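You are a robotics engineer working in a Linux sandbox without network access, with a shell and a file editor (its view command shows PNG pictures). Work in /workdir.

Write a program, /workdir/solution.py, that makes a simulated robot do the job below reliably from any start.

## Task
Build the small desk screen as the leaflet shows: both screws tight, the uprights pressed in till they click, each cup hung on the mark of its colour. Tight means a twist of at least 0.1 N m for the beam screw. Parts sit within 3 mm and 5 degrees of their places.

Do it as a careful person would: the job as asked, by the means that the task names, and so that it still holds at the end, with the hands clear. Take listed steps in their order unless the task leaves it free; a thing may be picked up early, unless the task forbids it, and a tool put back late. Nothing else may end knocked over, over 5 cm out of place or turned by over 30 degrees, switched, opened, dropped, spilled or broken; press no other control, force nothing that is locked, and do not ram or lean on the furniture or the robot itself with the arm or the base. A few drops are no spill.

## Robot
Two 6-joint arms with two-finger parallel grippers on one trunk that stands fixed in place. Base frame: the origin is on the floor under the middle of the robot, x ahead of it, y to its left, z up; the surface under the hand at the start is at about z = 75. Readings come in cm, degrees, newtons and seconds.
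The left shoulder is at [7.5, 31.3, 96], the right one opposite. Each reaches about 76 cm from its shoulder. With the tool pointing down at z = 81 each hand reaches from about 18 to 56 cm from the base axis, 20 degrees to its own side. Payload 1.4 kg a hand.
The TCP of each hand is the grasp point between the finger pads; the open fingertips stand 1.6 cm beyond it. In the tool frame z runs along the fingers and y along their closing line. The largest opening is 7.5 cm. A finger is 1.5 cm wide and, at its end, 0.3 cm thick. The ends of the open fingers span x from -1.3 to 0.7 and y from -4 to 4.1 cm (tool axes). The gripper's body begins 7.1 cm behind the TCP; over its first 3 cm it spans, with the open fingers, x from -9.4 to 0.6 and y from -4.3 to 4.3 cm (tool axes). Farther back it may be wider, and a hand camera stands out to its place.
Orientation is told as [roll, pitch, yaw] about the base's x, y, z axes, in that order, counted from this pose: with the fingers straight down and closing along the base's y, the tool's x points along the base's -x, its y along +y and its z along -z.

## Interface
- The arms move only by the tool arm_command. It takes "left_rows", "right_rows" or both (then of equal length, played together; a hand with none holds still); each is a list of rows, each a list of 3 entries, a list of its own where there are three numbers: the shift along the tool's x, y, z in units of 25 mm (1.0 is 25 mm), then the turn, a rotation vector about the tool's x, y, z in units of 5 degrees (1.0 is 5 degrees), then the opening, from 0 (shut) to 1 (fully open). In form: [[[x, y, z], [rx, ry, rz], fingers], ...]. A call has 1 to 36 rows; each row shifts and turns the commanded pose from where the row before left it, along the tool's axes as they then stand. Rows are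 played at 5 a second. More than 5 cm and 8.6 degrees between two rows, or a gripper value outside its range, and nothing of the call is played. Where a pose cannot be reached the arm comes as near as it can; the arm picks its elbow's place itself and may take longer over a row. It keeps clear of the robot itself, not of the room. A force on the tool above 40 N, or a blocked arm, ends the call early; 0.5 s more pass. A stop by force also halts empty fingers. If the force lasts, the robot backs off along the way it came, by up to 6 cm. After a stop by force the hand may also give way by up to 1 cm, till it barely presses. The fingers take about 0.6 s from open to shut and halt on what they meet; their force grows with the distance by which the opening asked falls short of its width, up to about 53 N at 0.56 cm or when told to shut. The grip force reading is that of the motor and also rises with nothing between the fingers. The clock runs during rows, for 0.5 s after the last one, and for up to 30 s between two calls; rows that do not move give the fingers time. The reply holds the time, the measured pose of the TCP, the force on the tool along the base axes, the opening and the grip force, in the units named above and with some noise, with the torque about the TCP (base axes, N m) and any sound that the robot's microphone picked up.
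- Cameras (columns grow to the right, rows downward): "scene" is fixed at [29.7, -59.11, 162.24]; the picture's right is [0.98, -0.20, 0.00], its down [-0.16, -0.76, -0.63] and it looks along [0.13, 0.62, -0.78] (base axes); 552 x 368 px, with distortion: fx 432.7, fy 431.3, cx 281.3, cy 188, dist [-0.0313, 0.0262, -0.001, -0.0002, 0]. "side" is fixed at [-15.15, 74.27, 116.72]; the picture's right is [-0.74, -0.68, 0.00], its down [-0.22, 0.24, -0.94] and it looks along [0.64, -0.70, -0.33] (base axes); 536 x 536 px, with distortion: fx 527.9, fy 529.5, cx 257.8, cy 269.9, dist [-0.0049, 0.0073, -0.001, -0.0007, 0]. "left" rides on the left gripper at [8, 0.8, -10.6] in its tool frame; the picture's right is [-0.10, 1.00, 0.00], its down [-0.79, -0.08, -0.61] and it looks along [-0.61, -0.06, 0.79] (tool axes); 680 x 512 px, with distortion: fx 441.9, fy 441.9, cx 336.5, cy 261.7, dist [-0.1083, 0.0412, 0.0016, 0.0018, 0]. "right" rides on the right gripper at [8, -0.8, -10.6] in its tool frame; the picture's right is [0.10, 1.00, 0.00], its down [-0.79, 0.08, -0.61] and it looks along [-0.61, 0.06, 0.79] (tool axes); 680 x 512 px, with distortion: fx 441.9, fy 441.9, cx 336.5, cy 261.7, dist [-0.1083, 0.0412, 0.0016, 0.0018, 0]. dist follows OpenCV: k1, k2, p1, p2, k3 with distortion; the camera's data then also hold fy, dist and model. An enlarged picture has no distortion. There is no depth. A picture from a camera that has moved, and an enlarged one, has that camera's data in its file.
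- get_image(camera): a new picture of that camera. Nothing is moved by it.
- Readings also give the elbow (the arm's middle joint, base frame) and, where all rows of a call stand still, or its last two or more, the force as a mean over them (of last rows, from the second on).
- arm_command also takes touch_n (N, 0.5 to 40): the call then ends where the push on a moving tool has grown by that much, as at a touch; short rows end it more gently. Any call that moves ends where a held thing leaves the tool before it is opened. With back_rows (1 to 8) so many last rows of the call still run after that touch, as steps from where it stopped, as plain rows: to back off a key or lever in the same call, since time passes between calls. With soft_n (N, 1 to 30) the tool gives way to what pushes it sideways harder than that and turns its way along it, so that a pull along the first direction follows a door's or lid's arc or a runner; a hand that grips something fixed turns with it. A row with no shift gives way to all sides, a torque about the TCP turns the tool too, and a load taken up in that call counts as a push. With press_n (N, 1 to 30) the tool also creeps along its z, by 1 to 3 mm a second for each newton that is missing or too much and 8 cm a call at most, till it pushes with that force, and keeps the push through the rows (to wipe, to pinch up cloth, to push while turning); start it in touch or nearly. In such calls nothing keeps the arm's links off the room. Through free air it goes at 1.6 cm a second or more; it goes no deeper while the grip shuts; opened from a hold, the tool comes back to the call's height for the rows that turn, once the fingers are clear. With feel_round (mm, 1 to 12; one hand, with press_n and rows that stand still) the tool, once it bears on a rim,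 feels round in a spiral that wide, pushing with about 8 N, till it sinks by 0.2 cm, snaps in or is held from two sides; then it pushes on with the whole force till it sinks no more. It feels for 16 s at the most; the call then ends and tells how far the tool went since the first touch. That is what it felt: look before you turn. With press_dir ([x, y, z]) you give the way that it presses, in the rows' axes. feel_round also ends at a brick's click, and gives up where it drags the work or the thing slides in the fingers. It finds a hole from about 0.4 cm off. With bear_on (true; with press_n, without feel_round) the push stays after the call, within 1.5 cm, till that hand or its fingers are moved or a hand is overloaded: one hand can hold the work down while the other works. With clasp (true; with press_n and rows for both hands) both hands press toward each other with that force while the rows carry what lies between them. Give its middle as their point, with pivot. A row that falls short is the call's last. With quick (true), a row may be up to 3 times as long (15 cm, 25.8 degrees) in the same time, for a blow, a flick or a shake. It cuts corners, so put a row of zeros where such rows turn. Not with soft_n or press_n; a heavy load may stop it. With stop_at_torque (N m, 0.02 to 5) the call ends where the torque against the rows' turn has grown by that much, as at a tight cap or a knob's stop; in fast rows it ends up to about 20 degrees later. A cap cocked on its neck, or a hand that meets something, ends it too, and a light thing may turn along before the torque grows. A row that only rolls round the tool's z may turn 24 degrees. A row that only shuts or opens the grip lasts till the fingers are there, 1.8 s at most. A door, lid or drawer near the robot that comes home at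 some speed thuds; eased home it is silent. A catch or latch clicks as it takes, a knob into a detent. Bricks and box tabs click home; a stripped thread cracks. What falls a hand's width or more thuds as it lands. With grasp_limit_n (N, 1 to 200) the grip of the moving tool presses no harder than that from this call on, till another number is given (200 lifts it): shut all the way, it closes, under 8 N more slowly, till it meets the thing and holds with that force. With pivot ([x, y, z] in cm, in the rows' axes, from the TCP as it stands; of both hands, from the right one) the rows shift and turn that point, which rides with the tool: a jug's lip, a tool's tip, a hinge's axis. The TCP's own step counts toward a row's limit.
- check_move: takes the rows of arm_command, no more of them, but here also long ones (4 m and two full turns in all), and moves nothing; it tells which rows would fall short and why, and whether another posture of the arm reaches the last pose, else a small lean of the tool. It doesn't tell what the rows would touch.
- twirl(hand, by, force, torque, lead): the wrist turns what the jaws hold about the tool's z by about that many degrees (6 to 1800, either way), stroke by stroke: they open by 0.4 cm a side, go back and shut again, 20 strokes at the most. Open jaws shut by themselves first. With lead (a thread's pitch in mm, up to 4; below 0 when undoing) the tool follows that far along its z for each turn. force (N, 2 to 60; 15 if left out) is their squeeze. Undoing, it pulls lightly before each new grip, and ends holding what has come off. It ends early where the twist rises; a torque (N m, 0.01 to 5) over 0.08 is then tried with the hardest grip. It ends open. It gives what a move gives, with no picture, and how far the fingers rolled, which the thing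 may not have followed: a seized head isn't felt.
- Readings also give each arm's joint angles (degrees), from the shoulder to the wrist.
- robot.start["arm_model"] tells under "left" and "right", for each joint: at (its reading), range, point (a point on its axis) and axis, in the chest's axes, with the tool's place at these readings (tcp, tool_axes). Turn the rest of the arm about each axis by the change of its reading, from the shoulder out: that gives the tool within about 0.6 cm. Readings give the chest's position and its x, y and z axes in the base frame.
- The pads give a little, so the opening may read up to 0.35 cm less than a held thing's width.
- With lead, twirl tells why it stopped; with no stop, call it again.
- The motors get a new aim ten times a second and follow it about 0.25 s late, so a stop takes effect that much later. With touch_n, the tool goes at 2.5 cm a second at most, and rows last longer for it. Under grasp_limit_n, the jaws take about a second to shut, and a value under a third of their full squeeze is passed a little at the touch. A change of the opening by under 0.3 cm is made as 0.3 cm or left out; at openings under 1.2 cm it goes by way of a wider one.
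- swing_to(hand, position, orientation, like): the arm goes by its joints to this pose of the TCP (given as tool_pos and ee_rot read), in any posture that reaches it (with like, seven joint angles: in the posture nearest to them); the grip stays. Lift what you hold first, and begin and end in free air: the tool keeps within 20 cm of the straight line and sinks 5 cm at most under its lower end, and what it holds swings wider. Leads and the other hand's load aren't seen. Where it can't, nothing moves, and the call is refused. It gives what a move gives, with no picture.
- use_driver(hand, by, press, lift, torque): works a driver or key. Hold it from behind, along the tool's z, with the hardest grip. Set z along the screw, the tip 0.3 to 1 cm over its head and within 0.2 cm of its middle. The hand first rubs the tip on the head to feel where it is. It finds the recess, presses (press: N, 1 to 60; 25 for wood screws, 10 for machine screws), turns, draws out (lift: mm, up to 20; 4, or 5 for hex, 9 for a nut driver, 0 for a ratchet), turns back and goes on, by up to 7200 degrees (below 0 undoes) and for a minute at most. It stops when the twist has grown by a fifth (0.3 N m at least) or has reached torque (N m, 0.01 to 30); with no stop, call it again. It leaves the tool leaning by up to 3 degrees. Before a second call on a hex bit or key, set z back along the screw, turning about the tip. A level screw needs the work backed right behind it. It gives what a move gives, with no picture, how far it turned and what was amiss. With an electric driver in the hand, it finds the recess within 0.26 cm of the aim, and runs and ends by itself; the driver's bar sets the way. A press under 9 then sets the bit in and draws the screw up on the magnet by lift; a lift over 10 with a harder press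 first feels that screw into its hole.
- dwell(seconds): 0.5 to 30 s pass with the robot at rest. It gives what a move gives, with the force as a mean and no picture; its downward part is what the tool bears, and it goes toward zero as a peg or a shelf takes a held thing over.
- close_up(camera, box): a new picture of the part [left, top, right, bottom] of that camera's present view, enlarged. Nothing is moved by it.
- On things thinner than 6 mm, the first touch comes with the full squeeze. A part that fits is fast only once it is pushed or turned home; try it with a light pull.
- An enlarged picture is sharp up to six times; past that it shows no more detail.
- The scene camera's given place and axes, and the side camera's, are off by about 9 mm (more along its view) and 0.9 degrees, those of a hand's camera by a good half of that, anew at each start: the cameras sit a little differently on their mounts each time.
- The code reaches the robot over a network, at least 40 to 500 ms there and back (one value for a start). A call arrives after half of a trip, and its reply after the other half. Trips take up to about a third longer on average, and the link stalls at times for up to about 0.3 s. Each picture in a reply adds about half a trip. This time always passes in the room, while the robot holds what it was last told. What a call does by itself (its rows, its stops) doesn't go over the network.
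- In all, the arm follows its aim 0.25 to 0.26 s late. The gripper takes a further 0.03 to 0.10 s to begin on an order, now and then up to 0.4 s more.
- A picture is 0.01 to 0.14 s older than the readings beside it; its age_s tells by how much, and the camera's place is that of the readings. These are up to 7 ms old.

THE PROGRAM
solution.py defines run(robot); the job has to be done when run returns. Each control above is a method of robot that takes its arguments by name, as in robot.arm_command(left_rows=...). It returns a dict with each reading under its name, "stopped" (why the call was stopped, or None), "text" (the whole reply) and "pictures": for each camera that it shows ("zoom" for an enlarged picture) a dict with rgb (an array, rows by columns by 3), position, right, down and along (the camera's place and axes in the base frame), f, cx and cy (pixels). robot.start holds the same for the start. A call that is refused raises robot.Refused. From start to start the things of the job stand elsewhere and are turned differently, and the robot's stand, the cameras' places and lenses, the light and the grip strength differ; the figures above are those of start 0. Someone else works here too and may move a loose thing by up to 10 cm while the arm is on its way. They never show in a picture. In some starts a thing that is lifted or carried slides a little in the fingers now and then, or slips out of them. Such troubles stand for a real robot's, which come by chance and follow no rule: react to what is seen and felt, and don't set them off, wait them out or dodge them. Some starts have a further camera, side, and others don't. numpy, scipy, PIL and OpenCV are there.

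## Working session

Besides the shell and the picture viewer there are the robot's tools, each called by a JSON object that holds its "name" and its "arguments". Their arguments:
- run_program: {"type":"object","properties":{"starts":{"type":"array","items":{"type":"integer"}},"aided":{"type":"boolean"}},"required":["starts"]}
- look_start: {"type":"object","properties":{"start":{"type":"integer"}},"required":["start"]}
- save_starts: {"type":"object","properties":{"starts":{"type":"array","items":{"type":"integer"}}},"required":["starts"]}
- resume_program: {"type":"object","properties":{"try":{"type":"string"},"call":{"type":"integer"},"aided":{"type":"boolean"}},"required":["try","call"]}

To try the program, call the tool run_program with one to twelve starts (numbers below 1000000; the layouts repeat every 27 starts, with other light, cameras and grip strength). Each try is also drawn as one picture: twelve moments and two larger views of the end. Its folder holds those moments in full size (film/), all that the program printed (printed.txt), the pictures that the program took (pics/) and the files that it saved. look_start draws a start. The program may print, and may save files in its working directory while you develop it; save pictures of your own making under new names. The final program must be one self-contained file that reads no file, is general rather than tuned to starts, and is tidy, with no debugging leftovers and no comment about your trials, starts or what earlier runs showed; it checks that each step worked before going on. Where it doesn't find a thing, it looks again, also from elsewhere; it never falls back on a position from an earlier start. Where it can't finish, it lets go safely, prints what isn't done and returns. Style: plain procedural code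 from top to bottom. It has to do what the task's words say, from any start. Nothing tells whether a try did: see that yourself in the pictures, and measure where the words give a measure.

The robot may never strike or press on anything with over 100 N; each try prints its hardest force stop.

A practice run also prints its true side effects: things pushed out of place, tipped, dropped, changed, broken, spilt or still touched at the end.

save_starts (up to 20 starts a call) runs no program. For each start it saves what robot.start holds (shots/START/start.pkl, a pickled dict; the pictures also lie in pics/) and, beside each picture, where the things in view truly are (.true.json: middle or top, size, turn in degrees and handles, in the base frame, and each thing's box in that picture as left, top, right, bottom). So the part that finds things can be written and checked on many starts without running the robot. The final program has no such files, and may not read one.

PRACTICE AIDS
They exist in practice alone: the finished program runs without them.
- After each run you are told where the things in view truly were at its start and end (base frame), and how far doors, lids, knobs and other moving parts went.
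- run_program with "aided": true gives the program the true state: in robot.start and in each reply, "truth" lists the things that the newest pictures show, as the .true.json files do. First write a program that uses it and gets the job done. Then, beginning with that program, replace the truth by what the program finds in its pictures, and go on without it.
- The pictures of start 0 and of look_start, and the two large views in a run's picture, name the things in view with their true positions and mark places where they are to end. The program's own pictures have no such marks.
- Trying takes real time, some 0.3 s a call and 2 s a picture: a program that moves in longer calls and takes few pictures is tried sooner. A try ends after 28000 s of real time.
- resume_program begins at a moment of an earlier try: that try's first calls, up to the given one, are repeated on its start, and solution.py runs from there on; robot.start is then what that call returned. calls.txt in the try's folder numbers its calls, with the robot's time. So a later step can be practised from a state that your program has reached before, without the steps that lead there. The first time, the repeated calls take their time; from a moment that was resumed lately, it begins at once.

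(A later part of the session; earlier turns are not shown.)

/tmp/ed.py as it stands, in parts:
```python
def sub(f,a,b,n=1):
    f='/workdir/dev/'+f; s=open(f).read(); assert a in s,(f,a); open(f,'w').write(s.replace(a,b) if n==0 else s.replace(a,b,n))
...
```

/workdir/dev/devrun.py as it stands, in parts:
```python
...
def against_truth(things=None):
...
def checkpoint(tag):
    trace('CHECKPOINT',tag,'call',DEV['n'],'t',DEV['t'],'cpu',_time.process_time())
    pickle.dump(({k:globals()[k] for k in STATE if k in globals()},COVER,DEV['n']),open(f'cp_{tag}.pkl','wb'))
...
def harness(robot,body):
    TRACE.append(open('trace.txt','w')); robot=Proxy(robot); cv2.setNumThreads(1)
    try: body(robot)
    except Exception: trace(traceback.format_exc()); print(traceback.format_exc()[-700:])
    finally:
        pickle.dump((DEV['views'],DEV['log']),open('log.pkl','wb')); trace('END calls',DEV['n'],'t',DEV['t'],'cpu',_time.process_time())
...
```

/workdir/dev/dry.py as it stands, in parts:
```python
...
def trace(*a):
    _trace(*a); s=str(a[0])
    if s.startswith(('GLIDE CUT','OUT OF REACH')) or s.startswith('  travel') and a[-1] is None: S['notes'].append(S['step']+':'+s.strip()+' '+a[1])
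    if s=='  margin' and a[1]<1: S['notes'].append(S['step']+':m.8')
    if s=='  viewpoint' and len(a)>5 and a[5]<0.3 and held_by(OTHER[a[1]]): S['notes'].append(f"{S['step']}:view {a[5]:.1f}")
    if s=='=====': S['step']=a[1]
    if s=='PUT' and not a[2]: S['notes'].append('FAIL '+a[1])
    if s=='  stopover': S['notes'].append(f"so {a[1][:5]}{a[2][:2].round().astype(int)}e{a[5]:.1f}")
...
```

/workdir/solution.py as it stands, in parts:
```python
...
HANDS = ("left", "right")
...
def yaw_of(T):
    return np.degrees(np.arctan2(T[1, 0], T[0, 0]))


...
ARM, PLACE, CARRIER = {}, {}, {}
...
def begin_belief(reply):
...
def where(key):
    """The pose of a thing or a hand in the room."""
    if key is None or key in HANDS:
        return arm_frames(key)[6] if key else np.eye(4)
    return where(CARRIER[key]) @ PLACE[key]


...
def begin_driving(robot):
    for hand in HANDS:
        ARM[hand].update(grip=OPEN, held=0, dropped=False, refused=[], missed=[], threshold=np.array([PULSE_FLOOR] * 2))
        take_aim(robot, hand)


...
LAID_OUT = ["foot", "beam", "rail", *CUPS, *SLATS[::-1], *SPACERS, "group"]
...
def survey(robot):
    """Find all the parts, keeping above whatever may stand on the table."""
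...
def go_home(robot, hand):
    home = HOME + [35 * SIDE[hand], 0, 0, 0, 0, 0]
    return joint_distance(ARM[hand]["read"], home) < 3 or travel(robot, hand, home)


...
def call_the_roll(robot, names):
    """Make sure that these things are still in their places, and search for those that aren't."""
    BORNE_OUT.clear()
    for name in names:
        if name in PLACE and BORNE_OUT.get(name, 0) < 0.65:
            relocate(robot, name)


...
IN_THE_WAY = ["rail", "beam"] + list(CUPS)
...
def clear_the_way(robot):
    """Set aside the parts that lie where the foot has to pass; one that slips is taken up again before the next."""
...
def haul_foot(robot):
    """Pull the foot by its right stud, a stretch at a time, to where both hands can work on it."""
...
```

```bash
cd /workdir/dev; cat mk.py; cat haul.py; cat t75.py
```

```text
import sys,re
MODS='geo shapes see kin parts belief find move plan look survey grasp handle haul mate screw build'.split()
args=sys.argv[1:]
final='--final' in args
args=[a for a in args if a!='--final']
out=''
for f in ([] if final else ['trace0'])+MODS+args:
    s=open('/workdir/dev/'+f+'.py').read()
    s=re.sub(r'(?m)^from \w+ import \*\n','',s)
    if final: s=re.sub(r'(?m)^.*#dbg\n','',s)
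    out+=('\n\n' if out else '')+s
if final: out=out.replace('def job(robot):','def run(robot):')
open('/workdir/solution.py','w').write(out)
from handle import *
# ---------------------------------------------------------------- bringing the foot within reach
# Pulled by one stud, the foot trails like a cart whose axle lies TRAIL behind that stud.

TRAIL = 18.0
SITE, SITE_ROOM = np.array([39.5, 1.0, -145.0]), np.array([2.5, 3.0, 14.0])
IN_THE_WAY = ["rail", "beam"] + list(CUPS)
SCREEN = [box((-21, -8, 0), (21, 8, 1)), box((-21, -3, 0), (21, 3, 22))]


def trailing_places(foot, tracks):
    """The foot's places (x, y, yaw) as its stud follows each of the tracks."""
    axle, places = apply(foot, (STUD - TRAIL, 0, 0))[:2], []
    for stud in np.moveaxis(tracks, -2, 0):
        along = unit(stud - axle)
        axle = stud - TRAIL * along
        places.append(np.concatenate([stud - STUD * along, np.degrees(np.arctan2(along[..., 1:], along[..., :1]))], -1))
    return np.stack(places, -2)


def plan_haul(skip):
    """Places through which the foot can be pulled to the building site, clear of the things that stay."""
    foot = where("foot")
    start, part = stud_of(foot)[:2], np.linspace(0, 1, 25)[1:, None]
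    ends = stud_of(flat_poses(SITE))[:2] + RANDOM.normal(size=(1500, 1, 2)) * 3.5
    bends = RANDOM.normal(size=(1500, 1, 2)) * np.linalg.norm(ends - start, axis=-1, keepdims=True) / 6
    places = trailing_places(foot, start + (ends - start) * part + 4 * part * (1 - part) * bends)
    cost = (((places[:, -1] - SITE) / SITE_ROOM) ** 2).sum(1) + (bends[:, 0] ** 2).sum(1) / 20
    places, cost = places[np.argsort(cost)[:200]], np.sort(cost)[:200]
    rim = [(x, y, 0.5) for x in np.linspace(-17, 17, 12) for y in (-5, 5)] + [(x, y, 0.5) for x in (-19, 19) for y in (-2, 2)]
    poses = shift(z=TABLE) @ flat_poses(places[:, 1::2])
    points = np.array(rim) @ poses[..., :3, :3].swapaxes(-1, -2) + poses[..., None, :3, 3]
    nearest = np.min([thing_distance(points, *group).min(-1) for group in surroundings("right", skip + ["foot", "table", "leaflet", "screwdriver"])], 0)
    cost += 3 * np.maximum(2.5 - nearest.min(1), 0) ** 2 + 10 * np.maximum(1.2 - nearest.min(1), 0) + np.maximum(4 - nearest[:, -1], 0) ** 2
    cost += np.maximum(21 - points[:, -1, :24, 0].min(1), 0) ** 2
    trace("  haul plan", places[cost.argmin(), -1], cost.min(), nearest[cost.argmin()].min())  #dbg
    return shift(z=TABLE) @ flat_poses(places[cost.argmin()])


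def swept_space(poses, tool):
    """Spheres that the foot and the hand on its stud pass through."""
    centres, radii = body_spheres(arm_frames("right", reading_for("right", poses @ tool)[0]), 2)
    plate = np.vstack([apply(T, [(x, y, 1) for x in range(-18, 19, 3) for y in (-3, 3)]) for T in poses])
    low = centres[..., 2] - radii < TABLE + 12
    return np.vstack([plate, centres[low]]), np.r_[np.full(len(plate), 2.5), (radii + 0 * low)[low]]


def is_in_the_way(name, swept):
    """Whether a part lies among the swept spheres, or has slipped onto another thing and leans on it."""
    leans = tilt_of(where(name)) > 2 and things_near(name, where(name), 0.3)
    return leans or sphere_distance(apply(where(name), outer_points(name)), *swept).min() < 1.2


def clear_the_way(robot):
    """Set aside the parts that lie where the foot has to pass; one that slips is taken up again before the next."""
    poses = np.vstack([where("foot")[None], plan_haul(IN_THE_WAY)])
    swept = swept_space(poses, choose_grasp("right", "foot", poses[-1:], (0, 0), IN_THE_WAY)["tool"])
    for name, _ in product(2 * IN_THE_WAY, range(3)):
        if name in PLACE and is_in_the_way(name, swept):
            place, worth = choose_stopover(name, lying_ways(name)[:1], poses[-1] @ SEATS[name], (3, FINE_BEND), swept, [(poses[-1], SCREEN)])
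            if worth > HOPELESS or place is not None and has_fallen(name):
                move_part(robot, name, place)
            checkpoint("parked_" + name)  #dbg


def stud_of(foot):
    return foot[..., :3, 3] + STUD * foot[..., :3, 0]


def trail_to(stud):
    """The foot's pose once its stud has been pulled straight to this point."""
    track = np.linspace(stud_of(where("foot")), stud, 5)[1:, :2]
    return shift(z=TABLE) @ flat_poses(trailing_places(where("foot"), track)[-1])


def drag_foot(robot, poses):
    """Pull the foot through these poses with the hand that grips its stud, pushing as hard as it takes."""
    tool, force = inverse(where("foot")) @ where("right"), 9.0
    for _ in range(10):
        stud = stud_of(where("foot"))
        ahead = np.linalg.norm(stud_of(poses) - stud, axis=1)
        if ahead[-1] < 1 or ahead.argmin() == len(poses) - 1 or ARM["right"]["width"] < 0.8 or ARM["right"]["lost"]:
            break
        goal = trail_to(stud_of(poses[np.flatnonzero(ahead < max(3.5, ahead.min() + 1)).max()]))
        heading = unit(stud_of(goal) - stud)
        glide(robot, "right", goal @ tool, 0.7, force * heading)
        reached = stud_of(where("right") @ inverse(tool))
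        force = min(force + 1.5 * (stud_of(goal) - reached) @ heading, 22)
        PLACE["foot"] = trail_to(reached)
        loosen_flat("foot", 0.8, 3)
        loosen(("right", "slack"), [0.2, 0.2, 0.2, 0.6, 0.6, 0.3])
        look(robot, "right", ["foot"])
        trace("  haul", where("foot")[:2, 3], yaw_of(where("foot")), "force", force, "slip", gap(where("foot") @ tool, where("right")), ARM["right"]["width"])  #dbg


def haul_foot(robot):
    """Pull the foot by its right stud, a stretch at a time, to where both hands can work on it."""
    for _ in range(10):
        poses = plan_haul([])
        lengths = np.linalg.norm(stud_of(poses) - stud_of(where("foot")), axis=1)
        if lengths[-1] < 2:
            return True
        poses = poses[lengths < 0.01 + lengths[-1] / np.ceil(lengths[-1] / 13)]
        grasp = choose_grasp("right", "foot", shift(-5) @ poses[-1:], (0, 0))
        if reach_for(robot, "foot", grasp):
            if grip(robot, "foot", grasp):
                drag_foot(robot, poses)
            let_go(robot, "right", "foot", None)
            loosen_flat("foot", 0.5, 2)
            if not is_there(robot, "right", "foot"):
                relocate(robot, "foot")
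        if "foot" not in PLACE:
            break
    return False
from t74 import *
OLD=haul.plan_haul
P=dict(keep=200,bend=20,sumw=0)
def plan(skip):
    foot = where("foot")
    start, part = stud_of(foot)[:2], np.linspace(0, 1, 25)[1:, None]
    ends = stud_of(flat_poses(haul.SITE))[:2] + RANDOM.normal(size=(1500, 1, 2)) * 3.5
    bends = RANDOM.normal(size=(1500, 1, 2)) * np.linalg.norm(ends - start, axis=-1, keepdims=True) / 6
    places = trailing_places(foot, start + (ends - start) * part + 4 * part * (1 - part) * bends)
    cost = (((places[:, -1] - haul.SITE) / haul.SITE_ROOM) ** 2).sum(1) + (bends[:, 0] ** 2).sum(1) / P['bend']
    places, cost = places[np.argsort(cost)[:P['keep']]], np.sort(cost)[:P['keep']]
    rim = [(x, y, 0.5) for x in np.linspace(-17, 17, 12) for y in (-5, 5)] + [(x, y, 0.5) for x in (-19, 19) for y in (-2, 2)]
    poses = shift(z=TABLE) @ flat_poses(places[:, 1::2])
    points = np.array(rim) @ poses[..., :3, :3].swapaxes(-1, -2) + poses[..., None, :3, 3]
    nearest = np.min([thing_distance(points, *group).min(-1) for group in surroundings("right", skip + ["foot", "table", "leaflet", "screwdriver"])], 0)
    cost += 3 * np.maximum(P.get('m',2.5) - nearest.min(1), 0) ** 2 + 10 * np.maximum(P.get('m2',1.2) - nearest.min(1), 0) + np.maximum(4 - nearest[:, -1], 0) ** 2
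    cost += P['sumw']*np.maximum(1.2-nearest,0).sum(1)
    cost += np.maximum(21 - points[:, -1, :24, 0].min(1), 0) ** 2
    return shift(z=TABLE) @ flat_poses(places[cost.argmin()])
RIM=np.array([(x,y,0.5) for x in np.linspace(-16,16,33) for y in (-5,5)]+[(x,y,0.5) for x in (-17,17) for y in np.linspace(-4,4,9)])
def sd2(T,pts):
    q=abs(apply(inverse(T),pts)[:,:2])-[9.26,4.02]
    return (np.linalg.norm(np.maximum(q,0),axis=1)+np.minimum(q.max(1),0)).min()
def sim(d,L,site,room):
    haul.SITE=np.array(site,float); haul.SITE_ROOM=np.array(room,float); haul.TRAIL=L
    restore(d+'/cp_survey.pkl'); keep={n:PLACE[n].copy() for n in ('foot','block')}
    poses=np.vstack([where('foot')[None],plan(IN_THE_WAY)])
    swept=swept_space(poses,choose_grasp('right','foot',poses[-1:],(0,0),IN_THE_WAY)['tool'])
    way=[n for n in IN_THE_WAY if is_in_the_way(n,swept)]
    ylow=stud_of(poses)[:,1].min()
    worst=9; other=9
    for k in range(10):
        haul.TRAIL=L
        poses=plan(way); lengths=np.linalg.norm(stud_of(poses)-stud_of(where('foot')),axis=1)
        if lengths[-1]<2: break
        poses=poses[lengths<0.01+lengths[-1]/np.ceil(lengths[-1]/13)]
        track=stud_of(poses)[:,:2]; track=track+np.linspace(0,1,len(track))[:,None]*RANDOM.normal(size=2)*0.6
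        haul.TRAIL=30+RANDOM.normal()*3
        real=shift(z=TABLE)@flat_poses(trailing_places(where('foot'),track))
        worst=min(worst,*(sd2(where('block'),apply(T,RIM)) for T in real))
        other=min(other,*(thing_distance(apply(T,RIM),*g).min() for T in real for g in surroundings('right',way+['foot','table','block'])))
        PLACE['foot']=real[-1]
    F=where('foot')
    return ''.join(n[0] for n in way),*F[:2,3],yaw_of(F),worst,other,ylow,k
VAR={'old':(18,(39.5,1,-145),(2.5,3,14),dict(keep=200,bend=20,sumw=0)),
     'a':(30,(39.5,1,-145),(2.5,3,14),dict(keep=200,bend=20,sumw=0)),
     'b':(30,(39,1.5,-141),(2,2.5,10),dict(keep=400,bend=20,sumw=0)),
     'c':(30,(39,1.5,-141),(2,2.5,10),dict(keep=400,bend=40,sumw=3))}
VAR.update(d=(30,(38.7,2.2,-137),(2,2.5,10),dict(keep=400,bend=20,sumw=0,m=2.5,m2=1.2)),e=(30,(38.7,2.2,-137),(2,2.5,10),dict(keep=400,bend=20,sumw=0,m=1.5,m2=0.8)),f=(30,(38.7,2.2,-137),(2,2.5,10),dict(keep=400,bend=10,sumw=2,m=1.5,m2=0.8)))
def one(a):
    v,k=a; L,site,room,p=VAR[v]; P.clear(); P.update(p)
    return v,k,sim(runs[k][-1],L,site,room)
if __name__=='__main__':
    from multiprocessing import Pool
    vs=sys.argv[1].split(','); ks=[int(x) for x in sys.argv[2].split(',')] if len(sys.argv)>2 else sorted(runs)
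    res={(v,k):r for v,k,r in Pool(2).map(one,[(v,k) for k in ks for v in vs])}
    for k in ks: print('%2d'%k,' | '.join('%-5s %.1f %4.1f %.0f b%4.1f o%4.1f y%5.1f %d'%res[v,k] for v in vs))
```

```bash
cd /workdir/dev; python3 - <<'E'
import ed
ed.sub('haul.py','TRAIL = 18.0','TRAIL = 30.0')
ed.sub('haul.py','np.array([39.5, 1.0, -145.0]), np.array([2.5, 3.0, 14.0])','np.array([38.7, 2.2, -137.0]), np.array([2.0, 2.5, 10.0])')
ed.sub('haul.py','(bends[:, 0] ** 2).sum(1) / 20','(bends[:, 0] ** 2).sum(1) / 10')
ed.sub('haul.py','places, cost = places[np.argsort(cost)[:200]], np.sort(cost)[:200]','places, cost = places[np.argsort(cost)[:400]], np.sort(cost)[:400]')
ed.sub('haul.py','''    cost += 3 * np.maximum(2.5 - nearest.min(1), 0) ** 2 + 10 * np.maximum(1.2 - nearest.min(1), 0) + np.maximum(4 - nearest[:, -1], 0) ** 2
    cost += np.maximum(21 - points[:, -1, :24, 0].min(1), 0) ** 2
''','''    cost += 3 * np.maximum(1.5 - nearest.min(1), 0) ** 2 + 10 * np.maximum(0.8 - nearest.min(1), 0) + 2 * np.maximum(1.2 - nearest, 0).sum(1)
    cost += np.maximum(4 - nearest[:, -1], 0) ** 2 + np.maximum(21 - points[:, -1, :24, 0].min(1), 0) ** 2
''')
E
cat x6.py devrun.py x1.py; diff ../dev_bak054/find.py find.py; cat build.py
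```

```text
def body(robot):
    begin_belief(robot.start); begin_driving(robot); ok=survey(robot); robot.get_image(camera='scene'); trace('RESULT',ok,[n for n in LAID_OUT if n not in PLACE],against_truth())
def run(robot): harness(robot,body)
from build import *
import pickle,time as _time,os,copy,traceback
DEV={'n':0,'t':0,'truth':{},'views':[],'pic':None,'draw':True,'log':[]}
KIND={'screen foot':('foot',2.4),'round spacer':('spacer',1.5),'short beam':('beam',1.2),'felt slat':('slat',2.2),'top rail':('rail',0.7),'grooved upright':('upright',6.75),'beam screw':('screw',-0.8),'fittings block':('block',1.1),'pen cup':('pen',4.4),'clip cup':('clip',2.7),'note cup':('note',3.4)}
class Proxy:
    def __init__(s,r): s.r=r; s.start=r.start; s.Refused=r.Refused
    def __getattr__(s,n):
        def f(**k):
            DEV['n']+=1
            if DEV['t']>DEV.get('cap',6000): raise TimeoutError('cap')
            r=getattr(s.r,n)(**k); DEV['t']=r.get('time',DEV['t'])
            if r.get('truth'): DEV['truth']=r['truth']
            if r.get('pictures'): DEV['pic']=(DEV['n'],{kk:v for kk,v in list(r['pictures'].values())[0].items() if kk!='rgb'})
            extra=[l for l in r['text'].split('\n') if not l.startswith(('stops so far','time','left_','right_','chest','left joints','right joints','truth'))]
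            if extra and n not in('get_image','close_up'): trace('REPLY',DEV['n'],n,' | '.join(extra)[:600])
            DEV['reply']=r
            DEV['log'].append((DEV['n'],n,{a:b for a,b in k.items() if 'rows' not in a},{a:b for a,b in r.items() if a not in('pictures','text','truth')},{h:ARM[h].get('aim') for h in ARM}))
            return r
        return f
def keep_view(hand): DEV['views'].append((hand,{h:(ARM[h]['read'].copy(),ARM[h]['width']) for h in HANDS},DEV['pic']))
def overlay(hand,view):
    im=view['smooth']; im=(255*(np.clip(im/np.percentile(im,99.5),0,1))**0.7).astype(np.uint8)[...,::-1].copy()
    Ci=inverse(camera_pose(hand))
    for name in PLACE:
        T=Ci@where(name); e=visible_edges(view,SHAPES[name],T,[],spacing=7)
        if len(e['local'])==0: continue
        e=visible_edges(view,SHAPES[name],T,solids_in_view(hand,[name]),spacing=7)
        if len(e['local'])==0: continue
        at,n,_,_=edge_pixels(view,e,T); off,there,_=find_edges(view,at,n,2)
        for p,ok in zip(at,there&(abs(off)<1.3)): cv2.circle(im,(int(p[0]*8),int(p[1]*8)),7,(0,255,0) if ok else (0,0,255),-1,cv2.LINE_AA,3)
    return im
def show(hand,views):
    trace('  SHOW',DEV['n']-len(views)+1,hand,len(views),'t',DEV['t'])
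    if DEV['draw']:
        for i,v in enumerate(views): cv2.imwrite(f"ov_{DEV['n']-len(views)+1+i:04d}_{hand}.jpg",overlay(hand,v))
def against_truth(things=None):
    things=things or DEV['truth']; things=things.get('things',things) if isinstance(things,dict) else things
    out=[]
    for name in PLACE:
        T=where(name); best=None
        for t in things:
            if t['name'] in KIND and KIND[t['name']][0] in name.split():
                d=apply(T,(0,0,KIND[t['name']][1]))-t['centre']
                if best is None or np.linalg.norm(d)<np.linalg.norm(best[0]): best=(d,wrap(yaw_of(T)-t['yaw'],SHAPES[name]['period'] or 1e-3),t['tilt'])
        if best: out.append((name,)+best)
    return out
STATE=['ARM','PLACE','CARRIER','FIXTURES','NOTES']
def checkpoint(tag):
    trace('CHECKPOINT',tag,'call',DEV['n'],'t',DEV['t'],'cpu',_time.process_time())
    pickle.dump(({k:globals()[k] for k in STATE if k in globals()},COVER,DEV['n']),open(f'cp_{tag}.pkl','wb'))
def restore(path):
    st,cov,DEV['n']=pickle.load(open(path,'rb')); COVER[:]=cov
    for k,v in st.items():
        if k in STATE: globals()[k].clear(); globals()[k].update(v)
    for h in ARM: ARM[h].setdefault('lost',False); ARM[h].setdefault('dropped',False); ARM[h].setdefault('held',0); ARM[h].setdefault('refused',[]); ARM[h].setdefault('missed',[])
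def harness(robot,body):
    TRACE.append(open('trace.txt','w')); robot=Proxy(robot); cv2.setNumThreads(1)
    try: body(robot)
    except Exception: trace(traceback.format_exc()); print(traceback.format_exc()[-700:])
    finally:
        pickle.dump((DEV['views'],DEV['log']),open('log.pkl','wb')); trace('END calls',DEV['n'],'t',DEV['t'],'cpu',_time.process_time())
def truth_list():
    t=DEV['truth']; return t.get('things',t) if isinstance(t,dict) else t
def final_truth(robot):
    things={}
    for cam in ('scene','left','right'):
        robot.get_image(camera=cam)
        for t in truth_list(): things[(t['name'],tuple(t['centre']))]=t
    foot=[t for t in things.values() if t['name']=='screen foot']
    if foot:
        F=flat_pose(*foot[0]['centre'][:2],foot[0]['yaw'])
        trace('FINAL',[(t['name'].split()[0],apply(inverse(F),t['centre']),t['tilt']) for t in things.values() if t['name'] in KIND and t['centre'][2]>77.25 and t is not foot[0]])
def screws_truth():
    return [(x['centre'][2],x['yaw']) for x in truth_list() if x['name']=='beam screw' and x['centre'][2]>79]
def body(robot):
    job(robot); final_truth(robot)
def run(robot): harness(robot,body)
17a18
> LENGTHWISE_DOUBT, LENGTHWISE_STEPS = np.diag([0.6 ** 2, 0, 0, 0, 0, 0]), np.r_[-10:-2:1.5, 2.5:11:1.5]
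159,161c160,162
< def fit_thing(hand, views, name, widening=0):
<     """Fit a thing, as one piece with the parts that ride on it."""
<     riders, expected = riders_of(name), inverse(camera_pose(hand)) @ where(name)
---
> def fit_thing(hand, views, name, widening=0, along=0):
>     """Fit a thing, as one piece with the parts that ride on it, near its place or that far along its length."""
>     riders, expected = riders_of(name), inverse(camera_pose(hand)) @ where(name) @ shift(along)
177a179,192
> def find_ends(hand, views, name, fit):
>     """A slat's long edges fit anywhere along its line: move the belief to where an end fits too, if that is clearly better."""
>     trials = [fit_thing(hand, views, name, LENGTHWISE_DOUBT, along) for along in LENGTHWISE_STEPS]
>     best = max(trials, key=lambda trial: trial["share"] * (trial["matrix"][0, 0] > 500))
>     along = gap(inverse(camera_pose(hand)) @ where(name), best["pose"])[0]
>     trace("  ends", hand, name, fit["count"], fit["share"], "best", along, best["count"], best["share"], best["matrix"][0, 0], best["surprise"])  #dbg
>     if best["share"] < max(0.85, fit["share"] + 0.1) or best["matrix"][0, 0] < 500 or abs(along) < 1.8:
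>         return fit
>     trace("  SLID", hand, name, along)  #dbg
>     relabel(name, shift(along))
>     COVER[SLOT[name], SLOT[name]] += LENGTHWISE_DOUBT
>     return fit_thing(hand, views, name)
> 
> 
184,185c199,202
<     may_slip = may_slip and CARRIER[name] in (None, *HANDS) and not is_end_on(hand, name)
<     if may_slip and fit["count"] >= 12 and (fit["share"] < 0.75 or fit["surprise"] > 25):
---
>     loose = CARRIER[name] in (None, *HANDS) and not is_end_on(hand, name)
>     if loose and name in SLATS and fit["count"] > 40 and fit["share"] < 0.88:
>         fit = find_ends(hand, views, name, fit)
>     if loose and may_slip and fit["count"] >= 12 and (fit["share"] < 0.75 or fit["surprise"] > 25):
from screw import *
# ---------------------------------------------------------------- building the screen


def clicked(reply):
    return any(sound in line for line in reply["text"].split("\n") if line.startswith("heard") for sound in ("snap", "click"))


def push(robot, hand, force, point):
    """Push down with a point of the tool for a moment, and ease off again."""
    read = ARM[hand]["read"]
    rest, lead = rest_aim(hand, read), force_lead(hand, read, -force * Z, point)
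    reply = play(robot, hand, [rest + part * lead for part in (0.3, 0.6, 0.85, 1, 1, 1, 1, 0.6, 0.3, 0)])
    trace("PUSH", force, reply[hand + "_ft_force"], ARM[hand]["read"] - read, clicked(reply))  #dbg
    return reply


def press_home(robot, hand, name):
    """Push the upright in the hand down its own axis, harder and harder, till it clicks."""
    return any(clicked(push(robot, hand, force, PLACE[name][:3, 3])) for force in range(14, 43, 4))


def centre_cup(robot, hand, name, eyes):
    """Shift a cup that is hooked over the rail to the middle of its mark, and let it down there."""
    tip = shift(0, CUPS[name][1] - HOOK / 2, CUPS[name][2])
    for _ in range(4):
        settle(robot, hand, shift(z=0.25) @ seat_of(name) @ tip, PLACE[name] @ tip, [0.05, 0.15, 0.12, 2, 0.8, 2])
        dip(robot, hand, name, 0.05)
        watch(robot, name, eyes)
        if abs(gap(seat_of(name) @ tip, where(name) @ tip)[0]) < 0.1:
            break


def centre_screw(robot, hand, name, eyes):
    """Shift a screw that stands in the beam's hole to the axis of its stud; the beam comes along."""
    for _ in range(3):
        goal = where("foot") @ SEATS[name] @ shift(z=SCREW_START + 0.1)
        trace("CENTRE", gap(goal, where(name)), gap(where("foot") @ SEATS["beam"], where("beam")))  #dbg
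        if np.linalg.norm(gap(goal, where(name))[:2]) < 0.08:
            break
        settle(robot, hand, goal, PLACE[name], [0.04, 0.04, 0.12, 2, 2, 90])
        loosen_flat("beam", 0.06, 0.3)
        watch(robot, name, eyes)


def suppose_seated(name, doubt):
    seat = inverse(where("foot")) @ seat_of(name) @ shift(z=SCREW_START * (name in SCREWS))
    relabel(name, spin(Z, -gap(seat, PLACE[name])[5] * (name in SPACERS + SCREWS)))
    suppose(name, "foot", seat, doubt)


def is_seated(robot, name):
    """Look whether a part that was left in its seat sits right there; of them all, only a cup can have fallen out."""
    tips = apply(where(name), tips_of(name))
    points = [tip + offset for tip in tips for offset in 2.5 * np.array([X, -X, Y, -Y, Z])]
    span = np.linalg.norm(tips[0] - tips[-1])
    for hand in ("left", "right", "left"):
        go_home(robot, OTHER[hand])
        goal = viewpoint(hand, points, (18 + span / 2, 32 + span), 35, skip=[name], margin=2.5)
        if goal is not None and travel(robot, hand, goal) and watch(robot, name, [hand])["part"]:
            trace("CHECK", name, seat_miss(name), tip_misses(name))  #dbg
            room = np.array([1.5, 0.8, 0.6]) if name in SLATS else 0.35
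            return (np.maximum(tip_misses(name), -tip_misses(name) * [1, 1, 0]) < room).all() and abs(seat_miss(name)[3:5]).max() < 5
    if name in CUPS:
        find_again(robot, name)
    return name not in CUPS


def put(robot, name):
    """Take a part and leave it in its seat; tells whether it is in."""
    if CARRIER[name] not in HANDS and not fetch(robot, name):
        return False
    hand = CARRIER[name]
    eyes = present(robot, hand, name)
    if not eyes or not all(pass_gate(robot, hand, name, eyes, *gate) for gate in gates_of(name)):
        return False
    checkpoint("entered_" + name)  #dbg
    height = {"screw": SCREW_START + 0.1, "upright": 0.1, "cup": 0.5}.get(kind_of(name), 0)
    lower(robot, hand, name, eyes, height)
    if not still_held(robot, hand, name) or not is_down_to(name, height + 0.6):
        return False
    if name in CUPS:
        centre_cup(robot, hand, name, eyes)
    if name in SCREWS:
        centre_screw(robot, hand, name, eyes)
    if name in UPRIGHTS and not press_home(robot, hand, name):
        return False
    go_home(robot, OTHER[hand])
    let_go(robot, hand, name, "foot")
    loosen(name, [0.15, 0.15, 0.4, 2, 2, 2])
    after_contact(hand)
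    suppose_seated(name, [0.03, 0.03, 0.1, 0.5, 0.5, 1] if name in SCREWS else [0.3, 0.15, 0.3, 1.5, 1, 1])
    if name in SCREWS:
        checkpoint("in_" + name)  #dbg
        return tighten(robot, hand, name)
    if not is_seated(robot, name) and name not in UPRIGHTS:
        return False
    if name not in CUPS:
        suppose_seated(name, [0.03, 0.03, 0.03, 0.15, 0.15, 0.7] if name in UPRIGHTS else [0.1, 0.07, 0.03, 0.3, 0.15, 0.3])
    return True


def lift_out(robot, hand):
    """Raise a part that hasn't gone into its seat till it is clear of it."""
    name = held_by(hand)
    if "foot" in PLACE and np.linalg.norm(seat_miss(name)[:2]) < 5:
        glide(robot, hand, shift(z=max(entry_of(name) + 2 - tip_misses(name)[:, 2].min(), 0)) @ where(hand), 0.4)


def do_step(robot, name):
    """Fit one part, trying again where that fails, and with a fresh grasp every other time; tells whether it is in."""
    for attempt in range(6):
        if name not in PLACE or "foot" not in PLACE:
            break
        done = tighten(robot, "left", name) if name in SCREWS and CARRIER[name] == "foot" else put(robot, name)
        trace("PUT", name, done, [r for r in against_truth() if r[0] == name])  #dbg
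        if done:
            return True
        if CARRIER.get(name) in HANDS:
            lift_out(robot, CARRIER[name])
            if attempt % 2 and name not in SCREWS + UPRIGHTS:
                put_aside(robot, CARRIER[name])
    return False


def build(robot, undone):
    """Do the steps in their order, and strike each from the list once it is done."""
    if not survey(robot):
        return
    checkpoint("survey")  #dbg
    clear_the_way(robot)
    if not haul_foot(robot):
        return
    call_the_roll(robot, ["block", *IN_THE_WAY])
    checkpoint("haul")  #dbg
    assemble(robot, undone)


def assemble(robot, undone):
    while undone:
        trace("=====", undone[0])  #dbg
        if not do_step(robot, undone[0]):
            break
        checkpoint("done_" + undone[0])  #dbg
        undone.pop(0)


def job(robot):
    undone = list(SEATS)
    begin_belief(robot.start)
    begin_driving(robot)
    try:
        build(robot, undone)
    except Exception as trouble:
        trace(__import__("traceback").format_exc())  #dbg
        print("Stopped by", repr(trouble))
    for hand in HANDS:
        put_aside(robot, hand)
        go_home(robot, hand)
    print("Not done: " + ", ".join(undone) if undone else "The desk screen is built.")
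```

```bash
cd /workdir/dev; cat > x8.py <<'E'
def body(robot):
    begin_belief(robot.start); begin_driving(robot); ok=survey(robot); checkpoint('survey')
    robot.get_image(camera='scene'); trace('RESULT',ok,[n for n in LAID_OUT if n not in PLACE],against_truth())
    clear_the_way(robot); ok=haul_foot(robot); call_the_roll(robot, ["block", *IN_THE_WAY]); checkpoint('haul')
    for hand in HANDS: go_home(robot,hand)
    robot.get_image(camera='scene'); trace('RESULT2',ok,where('foot')[:2,3],yaw_of(where('foot')),against_truth())
def run(robot): harness(robot,body)
E
python3 mk.py devrun x8; python3 -c "import ast;ast.parse(open('/workdir/solution.py').read())"
```

```text
(no output)
```

{"name": "run_program", "arguments": {"starts": [1081,1082,1085,1089,1090,1095,1096,1106], "aided": true}}

```text
start 1081: the program ran to its end; ended at 518 s after 261 calls; force stops 0; side effects: none; picture: runs/057_start1081/film.png
truly, at the start (base frame, cm): screen foot middle [61.5, 7.0, 77.4], turned -90.0 degrees; round spacer middle [72.4, 26.9, 76.5], turned -145.0 degrees; round spacer middle [61.0, 28.6, 76.5], turned -175.0 degrees; short beam middle [40.6, -14.1, 76.2], turned -87.0 degrees; felt slat middle [33.6, 26.3, 77.8], turned -98.0 degrees; felt slat middle [37.4, 25.8, 77.8], turned -98.0 degrees; felt slat middle [29.8, 26.8, 77.8], turned -98.0 degrees; top rail middle [30.8, -11.1, 75.7], turned -103.0 degrees; pen cup middle [49.2, -10.2, 79.4], turned -74.0 degrees; clip cup middle [49.7, -20.4, 77.7], turned -70.0 degrees; note cup middle [53.5, -29.9, 78.4], turned -74.0 degrees; beam screw middle [48.8, 26.0, 77.2], turned 179.0 degrees; grooved upright middle [51.9, 35.5, 84.5], turned -91.0 degrees; beam screw middle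 [48.7, 22.0, 77.2], turned 179.0 degrees; grooved upright middle [51.8, 29.5, 84.5], turned -91.0 degrees; slat rest middle [33.6, 26.3, 76.0], turned -98.0 degrees
truly, at the end (base frame, cm): screen foot middle [39.9, 0.8, 77.4], turned -141.0 degrees; round spacer middle [72.4, 26.9, 76.5], turned -145.0 degrees; round spacer middle [61.0, 28.6, 76.5], turned -175.0 degrees; short beam middle [37.1, -30.4, 76.2], turned 148.0 degrees; felt slat middle [33.6, 26.3, 77.8], turned -98.0 degrees; felt slat middle [37.4, 25.8, 77.8], turned -98.0 degrees; felt slat middle [29.8, 26.8, 77.8], turned -98.0 degrees; top rail middle [41.5, -42.9, 75.7], turned 162.0 degrees; pen cup middle [47.5, 47.4, 79.4], turned -59.0 degrees; clip cup middle [27.4, -46.8, 77.7], turned 74.0 degrees; note cup middle [53.5, -29.9, 78.4], turned -74.0 degrees; beam screw middle [48.7, 26.1, 77.2], turned 179.0 degrees; grooved upright middle [51.8, 35.5, 84.5], turned -91.0 degrees; beam screw middle [48.6, 22.1, 77.2], turned 179.0 degrees; grooved upright middle [51.7, 29.5, 84.5], turned -91.0 degrees; slat rest middle [33.6, 26.3, 76.0], turned -98.0 degrees

start 1082: the program ran to its end; ended at 615 s after 245 calls; force stops 0; side effects: none; picture: runs/057_start1082/film.png
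truly, at the start (base frame, cm): screen foot middle [61.5, 7.0, 77.4], turned -90.0 degrees; round spacer middle [72.6, 29.4, 76.5], turned -151.0 degrees; round spacer middle [59.9, 32.9, 76.5], turned 162.0 degrees; short beam middle [40.9, -20.2, 76.2], turned -86.0 degrees; felt slat middle [34.2, 32.0, 77.8], turned -83.0 degrees; felt slat middle [38.0, 32.5, 77.8], turned -83.0 degrees; felt slat middle [30.4, 31.6, 77.8], turned -83.0 degrees; top rail middle [32.9, -6.9, 75.7], turned -94.0 degrees; pen cup middle [50.9, -9.2, 79.4], turned -81.0 degrees; clip cup middle [51.2, -18.2, 77.7], turned -94.0 degrees; note cup middle [51.1, -32.6, 78.4], turned -89.0 degrees; beam screw middle [49.5, 30.5, 77.2], turned 180.0 degrees; grooved upright middle [52.5, 40.0, 84.5], turned -90.0 degrees; beam screw middle [49.5, 26.5, 77.2], turned 180.0 degrees; grooved upright middle [52.5, 34.0, 84.5], turned -90.0 degrees; slat rest middle [34.2, 32.0, 76.0], turned -83.0 degrees
truly, at the end (base frame, cm): screen foot middle [40.8, 2.1, 77.4], turned -136.0 degrees; round spacer middle [72.6, 29.4, 76.5], turned -151.0 degrees; round spacer middle [59.9, 32.9, 76.5], turned 162.0 degrees; short beam middle [44.7, 54.3, 76.2], turned -21.0 degrees; felt slat middle [34.2, 32.0, 77.8], turned -83.0 degrees; felt slat middle [38.0, 32.5, 77.8], turned -83.0 degrees; felt slat middle [30.4, 31.6, 77.8], turned -83.0 degrees; top rail middle [40.6, -47.9, 75.7], turned 175.0 degrees; pen cup middle [38.7, -27.1, 79.4], turned -114.0 degrees; clip cup middle [44.1, -21.6, 77.7], turned -96.0 degrees; note cup middle [51.1, -32.6, 78.4], turned -89.0 degrees; beam screw middle [49.5, 30.5, 77.2], turned 180.0 degrees; grooved upright middle [52.5, 40.0, 84.5], turned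 -90.0 degrees; beam screw middle [49.5, 26.5, 77.2], turned 180.0 degrees; grooved upright middle [52.5, 34.0, 84.5], turned -90.0 degrees; slat rest middle [34.2, 32.0, 76.0], turned -83.0 degrees

start 1085: the program ran to its end; ended at 610 s after 281 calls; force stops 0; side effects: none; picture: runs/057_start1085/film.png
truly, at the start (base frame, cm): screen foot middle [61.5, 7.0, 77.4], turned -90.0 degrees; round spacer middle [71.9, 22.7, 76.5], turned 170.0 degrees; round spacer middle [68.2, 43.5, 76.5], turned 163.0 degrees; short beam middle [42.7, -10.3, 76.2], turned -89.0 degrees; felt slat middle [36.4, 29.4, 77.8], turned -86.0 degrees; felt slat middle [40.1, 29.7, 77.8], turned -86.0 degrees; felt slat middle [32.6, 29.1, 77.8], turned -86.0 degrees; top rail middle [34.7, -13.5, 75.7], turned -93.0 degrees; pen cup middle [50.5, -0.1, 79.4], turned -121.0 degrees; clip cup middle [50.9, -22.3, 77.7], turned -99.0 degrees; note cup middle [49.6, -34.7, 78.4], turned -98.0 degrees; beam screw middle [48.4, 26.4, 77.2], turned 178.0 degrees; grooved upright middle [51.8, 35.7, 84.5], turned -92.0 degrees; beam screw middle [48.2, 22.4, 77.2], turned 178.0 degrees; grooved upright middle [51.5, 29.7, 84.5], turned -92.0 degrees; slat rest middle [36.4, 29.4, 76.0], turned -86.0 degrees
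truly, at the end (base frame, cm): screen foot middle [39.4, 0.7, 77.4], turned -139.0 degrees; round spacer middle [71.9, 22.7, 76.5], turned 170.0 degrees; round spacer middle [68.2, 43.5, 76.5], turned 163.0 degrees; short beam middle [41.8, 53.6, 76.2], turned -16.0 degrees; felt slat middle [36.4, 29.4, 77.8], turned -86.0 degrees; felt slat middle [40.1, 29.7, 77.8], turned -86.0 degrees; felt slat middle [32.6, 29.1, 77.8], turned -86.0 degrees; top rail middle [39.6, -41.4, 75.7], turned 157.0 degrees; pen cup middle [25.7, 11.1, 79.4], turned -153.0 degrees; clip cup middle [38.8, -28.6, 77.7], turned -90.0 degrees; note cup middle [49.6, -34.7, 78.4], turned -98.0 degrees; beam screw middle [48.4, 26.4, 77.2], turned 178.0 degrees; grooved upright middle [51.8, 35.7, 84.5], turned -92.0 degrees; beam screw middle [48.2, 22.4, 77.2], turned 178.0 degrees; grooved upright middle [51.5, 29.7, 84.5], turned -92.0 degrees; slat rest middle [36.4, 29.4, 76.0], turned -86.0 degrees

start 1089: the program ran to its end; ended at 681 s after 277 calls; force stops 0; side effects: none; picture: runs/057_start1089/film.png
truly, at the start (base frame, cm): screen foot middle [62.0, 8.5, 77.4], turned -90.0 degrees; round spacer middle [63.3, 30.6, 76.5], turned -169.0 degrees; round spacer middle [51.3, 44.0, 76.5], turned 169.0 degrees; short beam middle [41.6, -20.5, 76.2], turned -87.0 degrees; felt slat middle [31.8, 26.8, 77.8], turned -111.0 degrees; felt slat middle [35.4, 25.4, 77.8], turned -111.0 degrees; felt slat middle [28.3, 28.1, 77.8], turned -111.0 degrees; top rail middle [33.2, -20.3, 75.7], turned -86.0 degrees; pen cup middle [51.7, -8.7, 79.4], turned -99.0 degrees; clip cup middle [52.3, -17.8, 77.7], turned -103.0 degrees; note cup middle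 [50.8, -35.4, 78.4], turned -93.0 degrees; beam screw middle [49.2, 26.8, 77.2], turned -180.0 degrees; grooved upright middle [52.1, 36.3, 84.5], turned -90.0 degrees; beam screw middle [49.2, 22.8, 77.2], turned -180.0 degrees; grooved upright middle [52.2, 30.3, 84.5], turned -90.0 degrees; slat rest middle [31.8, 26.8, 76.0], turned -111.0 degrees
truly, at the end (base frame, cm): screen foot middle [40.4, 1.4, 77.4], turned -136.0 degrees; round spacer middle [63.3, 30.6, 76.5], turned -169.0 degrees; round spacer middle [51.3, 44.0, 76.5], turned 169.0 degrees; short beam middle [44.0, 54.6, 76.2], turned 15.0 degrees; felt slat middle [31.8, 26.8, 77.8], turned -111.0 degrees; felt slat middle [35.4, 25.4, 77.8], turned -111.0 degrees; felt slat middle [28.3, 28.1, 77.8], turned -111.0 degrees; top rail middle [44.4, -44.9, 75.7], turned 168.0 degrees; pen cup middle [38.6, -27.5, 79.4], turned -110.0 degrees; clip cup middle [53.7, -26.7, 77.7], turned -97.0 degrees; note cup middle [50.8, -35.4, 78.4], turned -93.0 degrees; beam screw middle [48.7, 26.9, 77.2], turned 178.0 degrees; grooved upright middle [52.0, 36.3, 84.5], turned -92.0 degrees; beam screw middle [48.6, 22.9, 77.2], turned 178.0 degrees; grooved upright middle [51.8, 30.3, 84.5], turned -92.0 degrees; slat rest middle [31.8, 26.8, 76.0], turned -111.0 degrees

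start 1090: the program ran to its end; ended at 722 s after 324 calls; force stops 0; side effects: none; picture: runs/057_start1090/film.png
truly, at the start (base frame, cm): screen foot middle [61.5, 12.0, 77.4], turned -90.0 degrees; round spacer middle [70.0, 36.5, 76.5], turned -168.0 degrees; round spacer middle [59.8, 42.7, 76.5], turned -166.0 degrees; short beam middle [42.2, -10.3, 76.2], turned -84.0 degrees; felt slat middle [28.7, 28.5, 77.8], turned -91.0 degrees; felt slat middle [32.5, 28.4, 77.8], turned -91.0 degrees; felt slat middle [24.9, 28.6, 77.8], turned -91.0 degrees; top rail middle [29.6, -9.2, 75.7], turned -98.0 degrees; pen cup middle [51.4, -7.8, 79.4], turned -93.0 degrees; clip cup middle [51.9, -15.7, 77.7], turned -92.0 degrees; note cup middle [51.4, -25.3, 78.4], turned -98.0 degrees; beam screw middle [48.6, 32.7, 77.2], turned 177.0 degrees; grooved upright middle [52.2, 42.0, 84.5], turned -93.0 degrees; beam screw middle [48.4, 28.7, 77.2], turned 177.0 degrees; grooved upright middle [51.8, 36.0, 84.5], turned -93.0 degrees; slat rest middle [28.7, 28.5, 76.0], turned -91.0 degrees
truly, at the end (base frame, cm): screen foot middle [38.0, 3.6, 77.4], turned -129.0 degrees; round spacer middle [70.0, 36.5, 76.5], turned -168.0 degrees; round spacer middle [59.8, 42.7, 76.5], turned -166.0 degrees; short beam middle [41.9, 53.5, 76.2], turned -1.0 degrees; felt slat middle [28.7, 28.5, 77.8], turned -91.0 degrees; felt slat middle [32.5, 28.4, 77.8], turned -91.0 degrees; felt slat middle [24.9, 28.6, 77.8], turned -91.0 degrees; top rail middle [38.7, -34.9, 75.7], turned 139.0 degrees; pen cup middle [42.4, -22.2, 79.4], turned -179.0 degrees; clip cup middle [33.6, -41.3, 77.7], turned -123.0 degrees; note cup middle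 [51.4, -25.3, 78.4], turned -98.0 degrees; beam screw middle [48.6, 32.7, 77.2], turned 177.0 degrees; grooved upright middle [52.2, 42.0, 84.5], turned -93.0 degrees; beam screw middle [48.4, 28.7, 77.2], turned 177.0 degrees; grooved upright middle [51.8, 36.0, 84.5], turned -93.0 degrees; slat rest middle [28.7, 28.5, 76.0], turned -91.0 degrees

start 1095: the program ran to its end; ended at 661 s after 285 calls; force stops 0; side effects: none; picture: runs/057_start1095/film.png
truly, at the start (base frame, cm): screen foot middle [61.5, 7.0, 77.4], turned -90.0 degrees; round spacer middle [74.0, 30.7, 76.5], turned 153.0 degrees; round spacer middle [63.8, 44.2, 76.5], turned -175.0 degrees; short beam middle [42.8, -14.5, 76.2], turned -86.0 degrees; felt slat middle [35.0, 32.4, 77.8], turned -88.0 degrees; felt slat middle [38.8, 32.5, 77.8], turned -88.0 degrees; felt slat middle [31.2, 32.2, 77.8], turned -88.0 degrees; top rail middle [29.2, -11.6, 75.7], turned -100.0 degrees; pen cup middle [51.1, -12.7, 79.4], turned -88.0 degrees; clip cup middle [53.6, -20.7, 77.7], turned -78.0 degrees; note cup middle [53.0, -31.2, 78.4], turned -93.0 degrees; grooved upright middle [51.6, 33.9, 84.5], turned -89.0 degrees; beam screw middle [48.8, 20.3, 77.2], turned -179.0 degrees; grooved upright middle [51.7, 27.9, 84.5], turned -89.0 degrees; slat rest middle [35.0, 32.4, 76.0], turned -88.0 degrees; fittings block middle [50.2, 27.6, 76.1], turned -89.0 degrees
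truly, at the end (base frame, cm): screen foot middle [39.3, 0.0, 77.4], turned -141.0 degrees; round spacer middle [74.0, 30.7, 76.5], turned 153.0 degrees; round spacer middle [63.8, 44.2, 76.5], turned -175.0 degrees; short beam middle [43.2, 57.9, 76.2], turned -8.0 degrees; felt slat middle [35.0, 32.4, 77.8], turned -88.0 degrees; felt slat middle [38.8, 32.5, 77.8], turned -88.0 degrees; felt slat middle [31.2, 32.2, 77.8], turned -88.0 degrees; top rail middle [42.3, -44.6, 75.7], turned 166.0 degrees; pen cup middle [40.5, -29.7, 79.4], turned -118.0 degrees; clip cup middle [52.6, -28.8, 77.7], turned -100.0 degrees; note cup middle [47.2, -38.1, 78.4], turned -94.0 degrees; grooved upright middle [51.5, 33.8, 84.5], turned -93.0 degrees; grooved upright middle [51.2, 27.8, 84.5], turned -93.0 degrees; slat rest middle [35.0, 32.4, 76.0], turned -88.0 degrees; fittings block middle [49.7, 27.6, 76.1], turned -93.0 degrees; cross screwdriver middle [61.6, -28.9, 76.5], turned -86.0 degrees

start 1096: the program ran to its end; ended at 651 s after 307 calls; force stops 0; side effects: none; picture: runs/057_start1096/film.png
truly, at the start (base frame, cm): screen foot middle [61.9, 6.4, 77.4], turned -90.0 degrees; round spacer middle [71.0, 28.8, 76.5], turned -161.0 degrees; round spacer middle [68.4, 44.8, 76.5], turned -141.0 degrees; short beam middle [42.8, -21.6, 76.2], turned -92.0 degrees; felt slat middle [34.8, 28.6, 77.8], turned -96.0 degrees; felt slat middle [38.6, 28.2, 77.8], turned -96.0 degrees; felt slat middle [31.0, 28.9, 77.8], turned -96.0 degrees; top rail middle [31.3, -14.3, 75.7], turned -101.0 degrees; pen cup middle [51.5, -13.1, 79.4], turned -92.0 degrees; clip cup middle [51.0, -24.4, 77.7], turned -105.0 degrees; note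 cup middle [51.4, -34.6, 78.4], turned -108.0 degrees; beam screw middle [49.5, 21.7, 77.2], turned 179.0 degrees; grooved upright middle [52.6, 31.2, 84.5], turned -91.0 degrees; beam screw middle [49.5, 17.7, 77.2], turned 179.0 degrees; grooved upright middle [52.6, 25.2, 84.5], turned -91.0 degrees; slat rest middle [34.8, 28.6, 76.0], turned -96.0 degrees
truly, at the end (base frame, cm): screen foot middle [38.0, -1.1, 77.4], turned -140.0 degrees; round spacer middle [71.0, 28.8, 76.5], turned -161.0 degrees; round spacer middle [68.4, 44.8, 76.5], turned -141.0 degrees; short beam middle [41.8, 53.0, 76.2], turned -27.0 degrees; felt slat middle [34.8, 28.6, 77.8], turned -96.0 degrees; felt slat middle [38.6, 28.2, 77.8], turned -96.0 degrees; felt slat middle [31.0, 28.9, 77.8], turned -96.0 degrees; top rail middle [43.9, -48.0, 75.7], turned 176.0 degrees; pen cup middle [37.2, -30.0, 79.4], turned -97.0 degrees; clip cup middle [30.1, -38.0, 77.7], turned -106.0 degrees; note cup middle [51.4, -34.6, 78.4], turned -108.0 degrees; grooved upright middle [52.1, 31.2, 84.5], turned -102.0 degrees; grooved upright middle [50.8, 25.3, 84.5], turned -102.0 degrees; slat rest middle [34.8, 28.6, 76.0], turned -96.0 degrees; fittings block middle [49.3, 25.4, 76.1], turned -102.0 degrees; cross screwdriver middle [59.2, -28.7, 76.5], turned -86.0 degrees

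start 1106: the program ran to its end; ended at 499 s after 237 calls; force stops 0; side effects: none; picture: runs/057_start1106/film.png
truly, at the start (base frame, cm): screen foot middle [61.5, 7.0, 77.4], turned -90.0 degrees; round spacer middle [75.2, 18.8, 76.5], turned -152.0 degrees; round spacer middle [73.0, 37.2, 76.5], turned -160.0 degrees; short beam middle [40.8, -11.5, 76.2], turned -90.0 degrees; felt slat middle [36.4, 26.8, 77.8], turned -79.0 degrees; felt slat middle [40.1, 27.5, 77.8], turned -79.0 degrees; felt slat middle [32.6, 26.0, 77.8], turned -79.0 degrees; top rail middle [33.4, -20.0, 75.7], turned -92.0 degrees; pen cup middle [48.8, -10.9, 79.4], turned -94.0 degrees; clip cup middle [53.6, -24.9, 77.7], turned -123.0 degrees; note cup middle [53.4, -33.8, 78.4], turned -97.0 degrees; beam screw middle [49.9, 32.8, 77.2], turned 174.0 degrees; grooved upright middle [53.9, 41.9, 84.5], turned -96.0 degrees; beam screw middle [49.4, 28.8, 77.2], turned 174.0 degrees; grooved upright middle [53.2, 35.9, 84.5], turned -96.0 degrees; slat rest middle [36.4, 26.8, 76.0], turned -79.0 degrees
truly, at the end (base frame, cm): screen foot middle [41.3, 0.6, 77.4], turned -132.0 degrees; round spacer middle [75.2, 18.8, 76.5], turned -152.0 degrees; round spacer middle [73.0, 37.2, 76.5], turned -160.0 degrees; short beam middle [25.7, 18.1, 76.2], turned -89.0 degrees; felt slat middle [36.4, 26.8, 77.8], turned -79.0 degrees; felt slat middle [40.1, 27.5, 77.8], turned -79.0 degrees; felt slat middle [32.6, 26.0, 77.8], turned -79.0 degrees; top rail middle [39.1, -38.2, 75.7], turned 145.0 degrees; pen cup middle [42.5, -29.4, 79.4], turned -155.0 degrees; clip cup middle [53.6, -24.9, 77.7], turned -123.0 degrees; note cup middle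 [53.4, -33.8, 78.4], turned -97.0 degrees; beam screw middle [49.9, 32.8, 77.2], turned 174.0 degrees; grooved upright middle [53.9, 41.9, 84.5], turned -96.0 degrees; beam screw middle [49.4, 28.8, 77.2], turned 174.0 degrees; grooved upright middle [53.2, 35.9, 84.5], turned -96.0 degrees; slat rest middle [36.4, 26.8, 76.0], turned -79.0 degrees
```

```bash
cd /workdir/dev; grep -h -E "SLID|RESULT2" ../runs/057_start*/trace.txt | cut -c1-150; python3 mk.py devrun x1
```

```text
RESULT2 True [40.13 0.53] -140.75 ((foot [0.22 -0.27 0.00] 0.25 0) (beam [0.20 -0.34 -0.00] -0.45 0) (rail [0.24 -0.35 0.01] -0.54 0) (pen [0.42 -0.29
RESULT2 True [40.10 2.49] -135.98 ((foot [-0.70 0.39 0.01] 0.02 0) (rail [-0.54 0.37 0.03] 0.41 0) (pen [-0.61 0.40 -0.01] 0.53 0) (beam [-0.90 0.44 0
RESULT2 True [39.74 0.69] -139.37 ((foot [0.35 -0.01 -0.02] -0.37 0) (beam [0.36 0.06 -0.02] -0.51 0) (rail [0.28 0.04 0.04] -0.37 0) (pen [0.38 0.02 
RESULT2 True [38.92 1.19] -136.29 ((foot [-1.48 -0.21 0.02] -0.29 0) (rail [-1.70 -0.46 0.02] -0.37 0) (pen [-1.61 -0.33 -0.01] -0.69 0) (spacer 1 [-1
RESULT2 True [38.24 3.17] -129.02 ((foot [0.24 -0.43 0.01] -0.02 0) (beam [0.47 -0.56 0.00] -0.45 0) (rail [0.25 -0.60 0.02] 0.20 0) (pen [0.24 -0.61 
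RESULT2 True [39.02 -0.01] -141.13 ((foot [-0.28 0.00 0.00] -0.13 0) (rail [-0.13 -0.06 0.02] -0.32 0) (pen [-0.18 -0.10 -0.02] -0.39 0) (beam [-0.05 
RESULT2 True [37.61 -1.06] -140.08 ((foot [-0.39 0.05 0.00] -0.08 0) (rail [-0.43 -0.01 0.05] 0.21 0) (beam [-0.26 0.04 0.01] 0.39 0) (clip [-0.39 0.0
RESULT2 True [40.98 0.62] -132.14 ((foot [-0.32 0.02 0.01] -0.14 0) (beam [-0.35 -0.05 -0.00] 0.24 0) (rail [-0.26 -0.01 0.03] 0.53 0) (pen [-0.19 0.0
```

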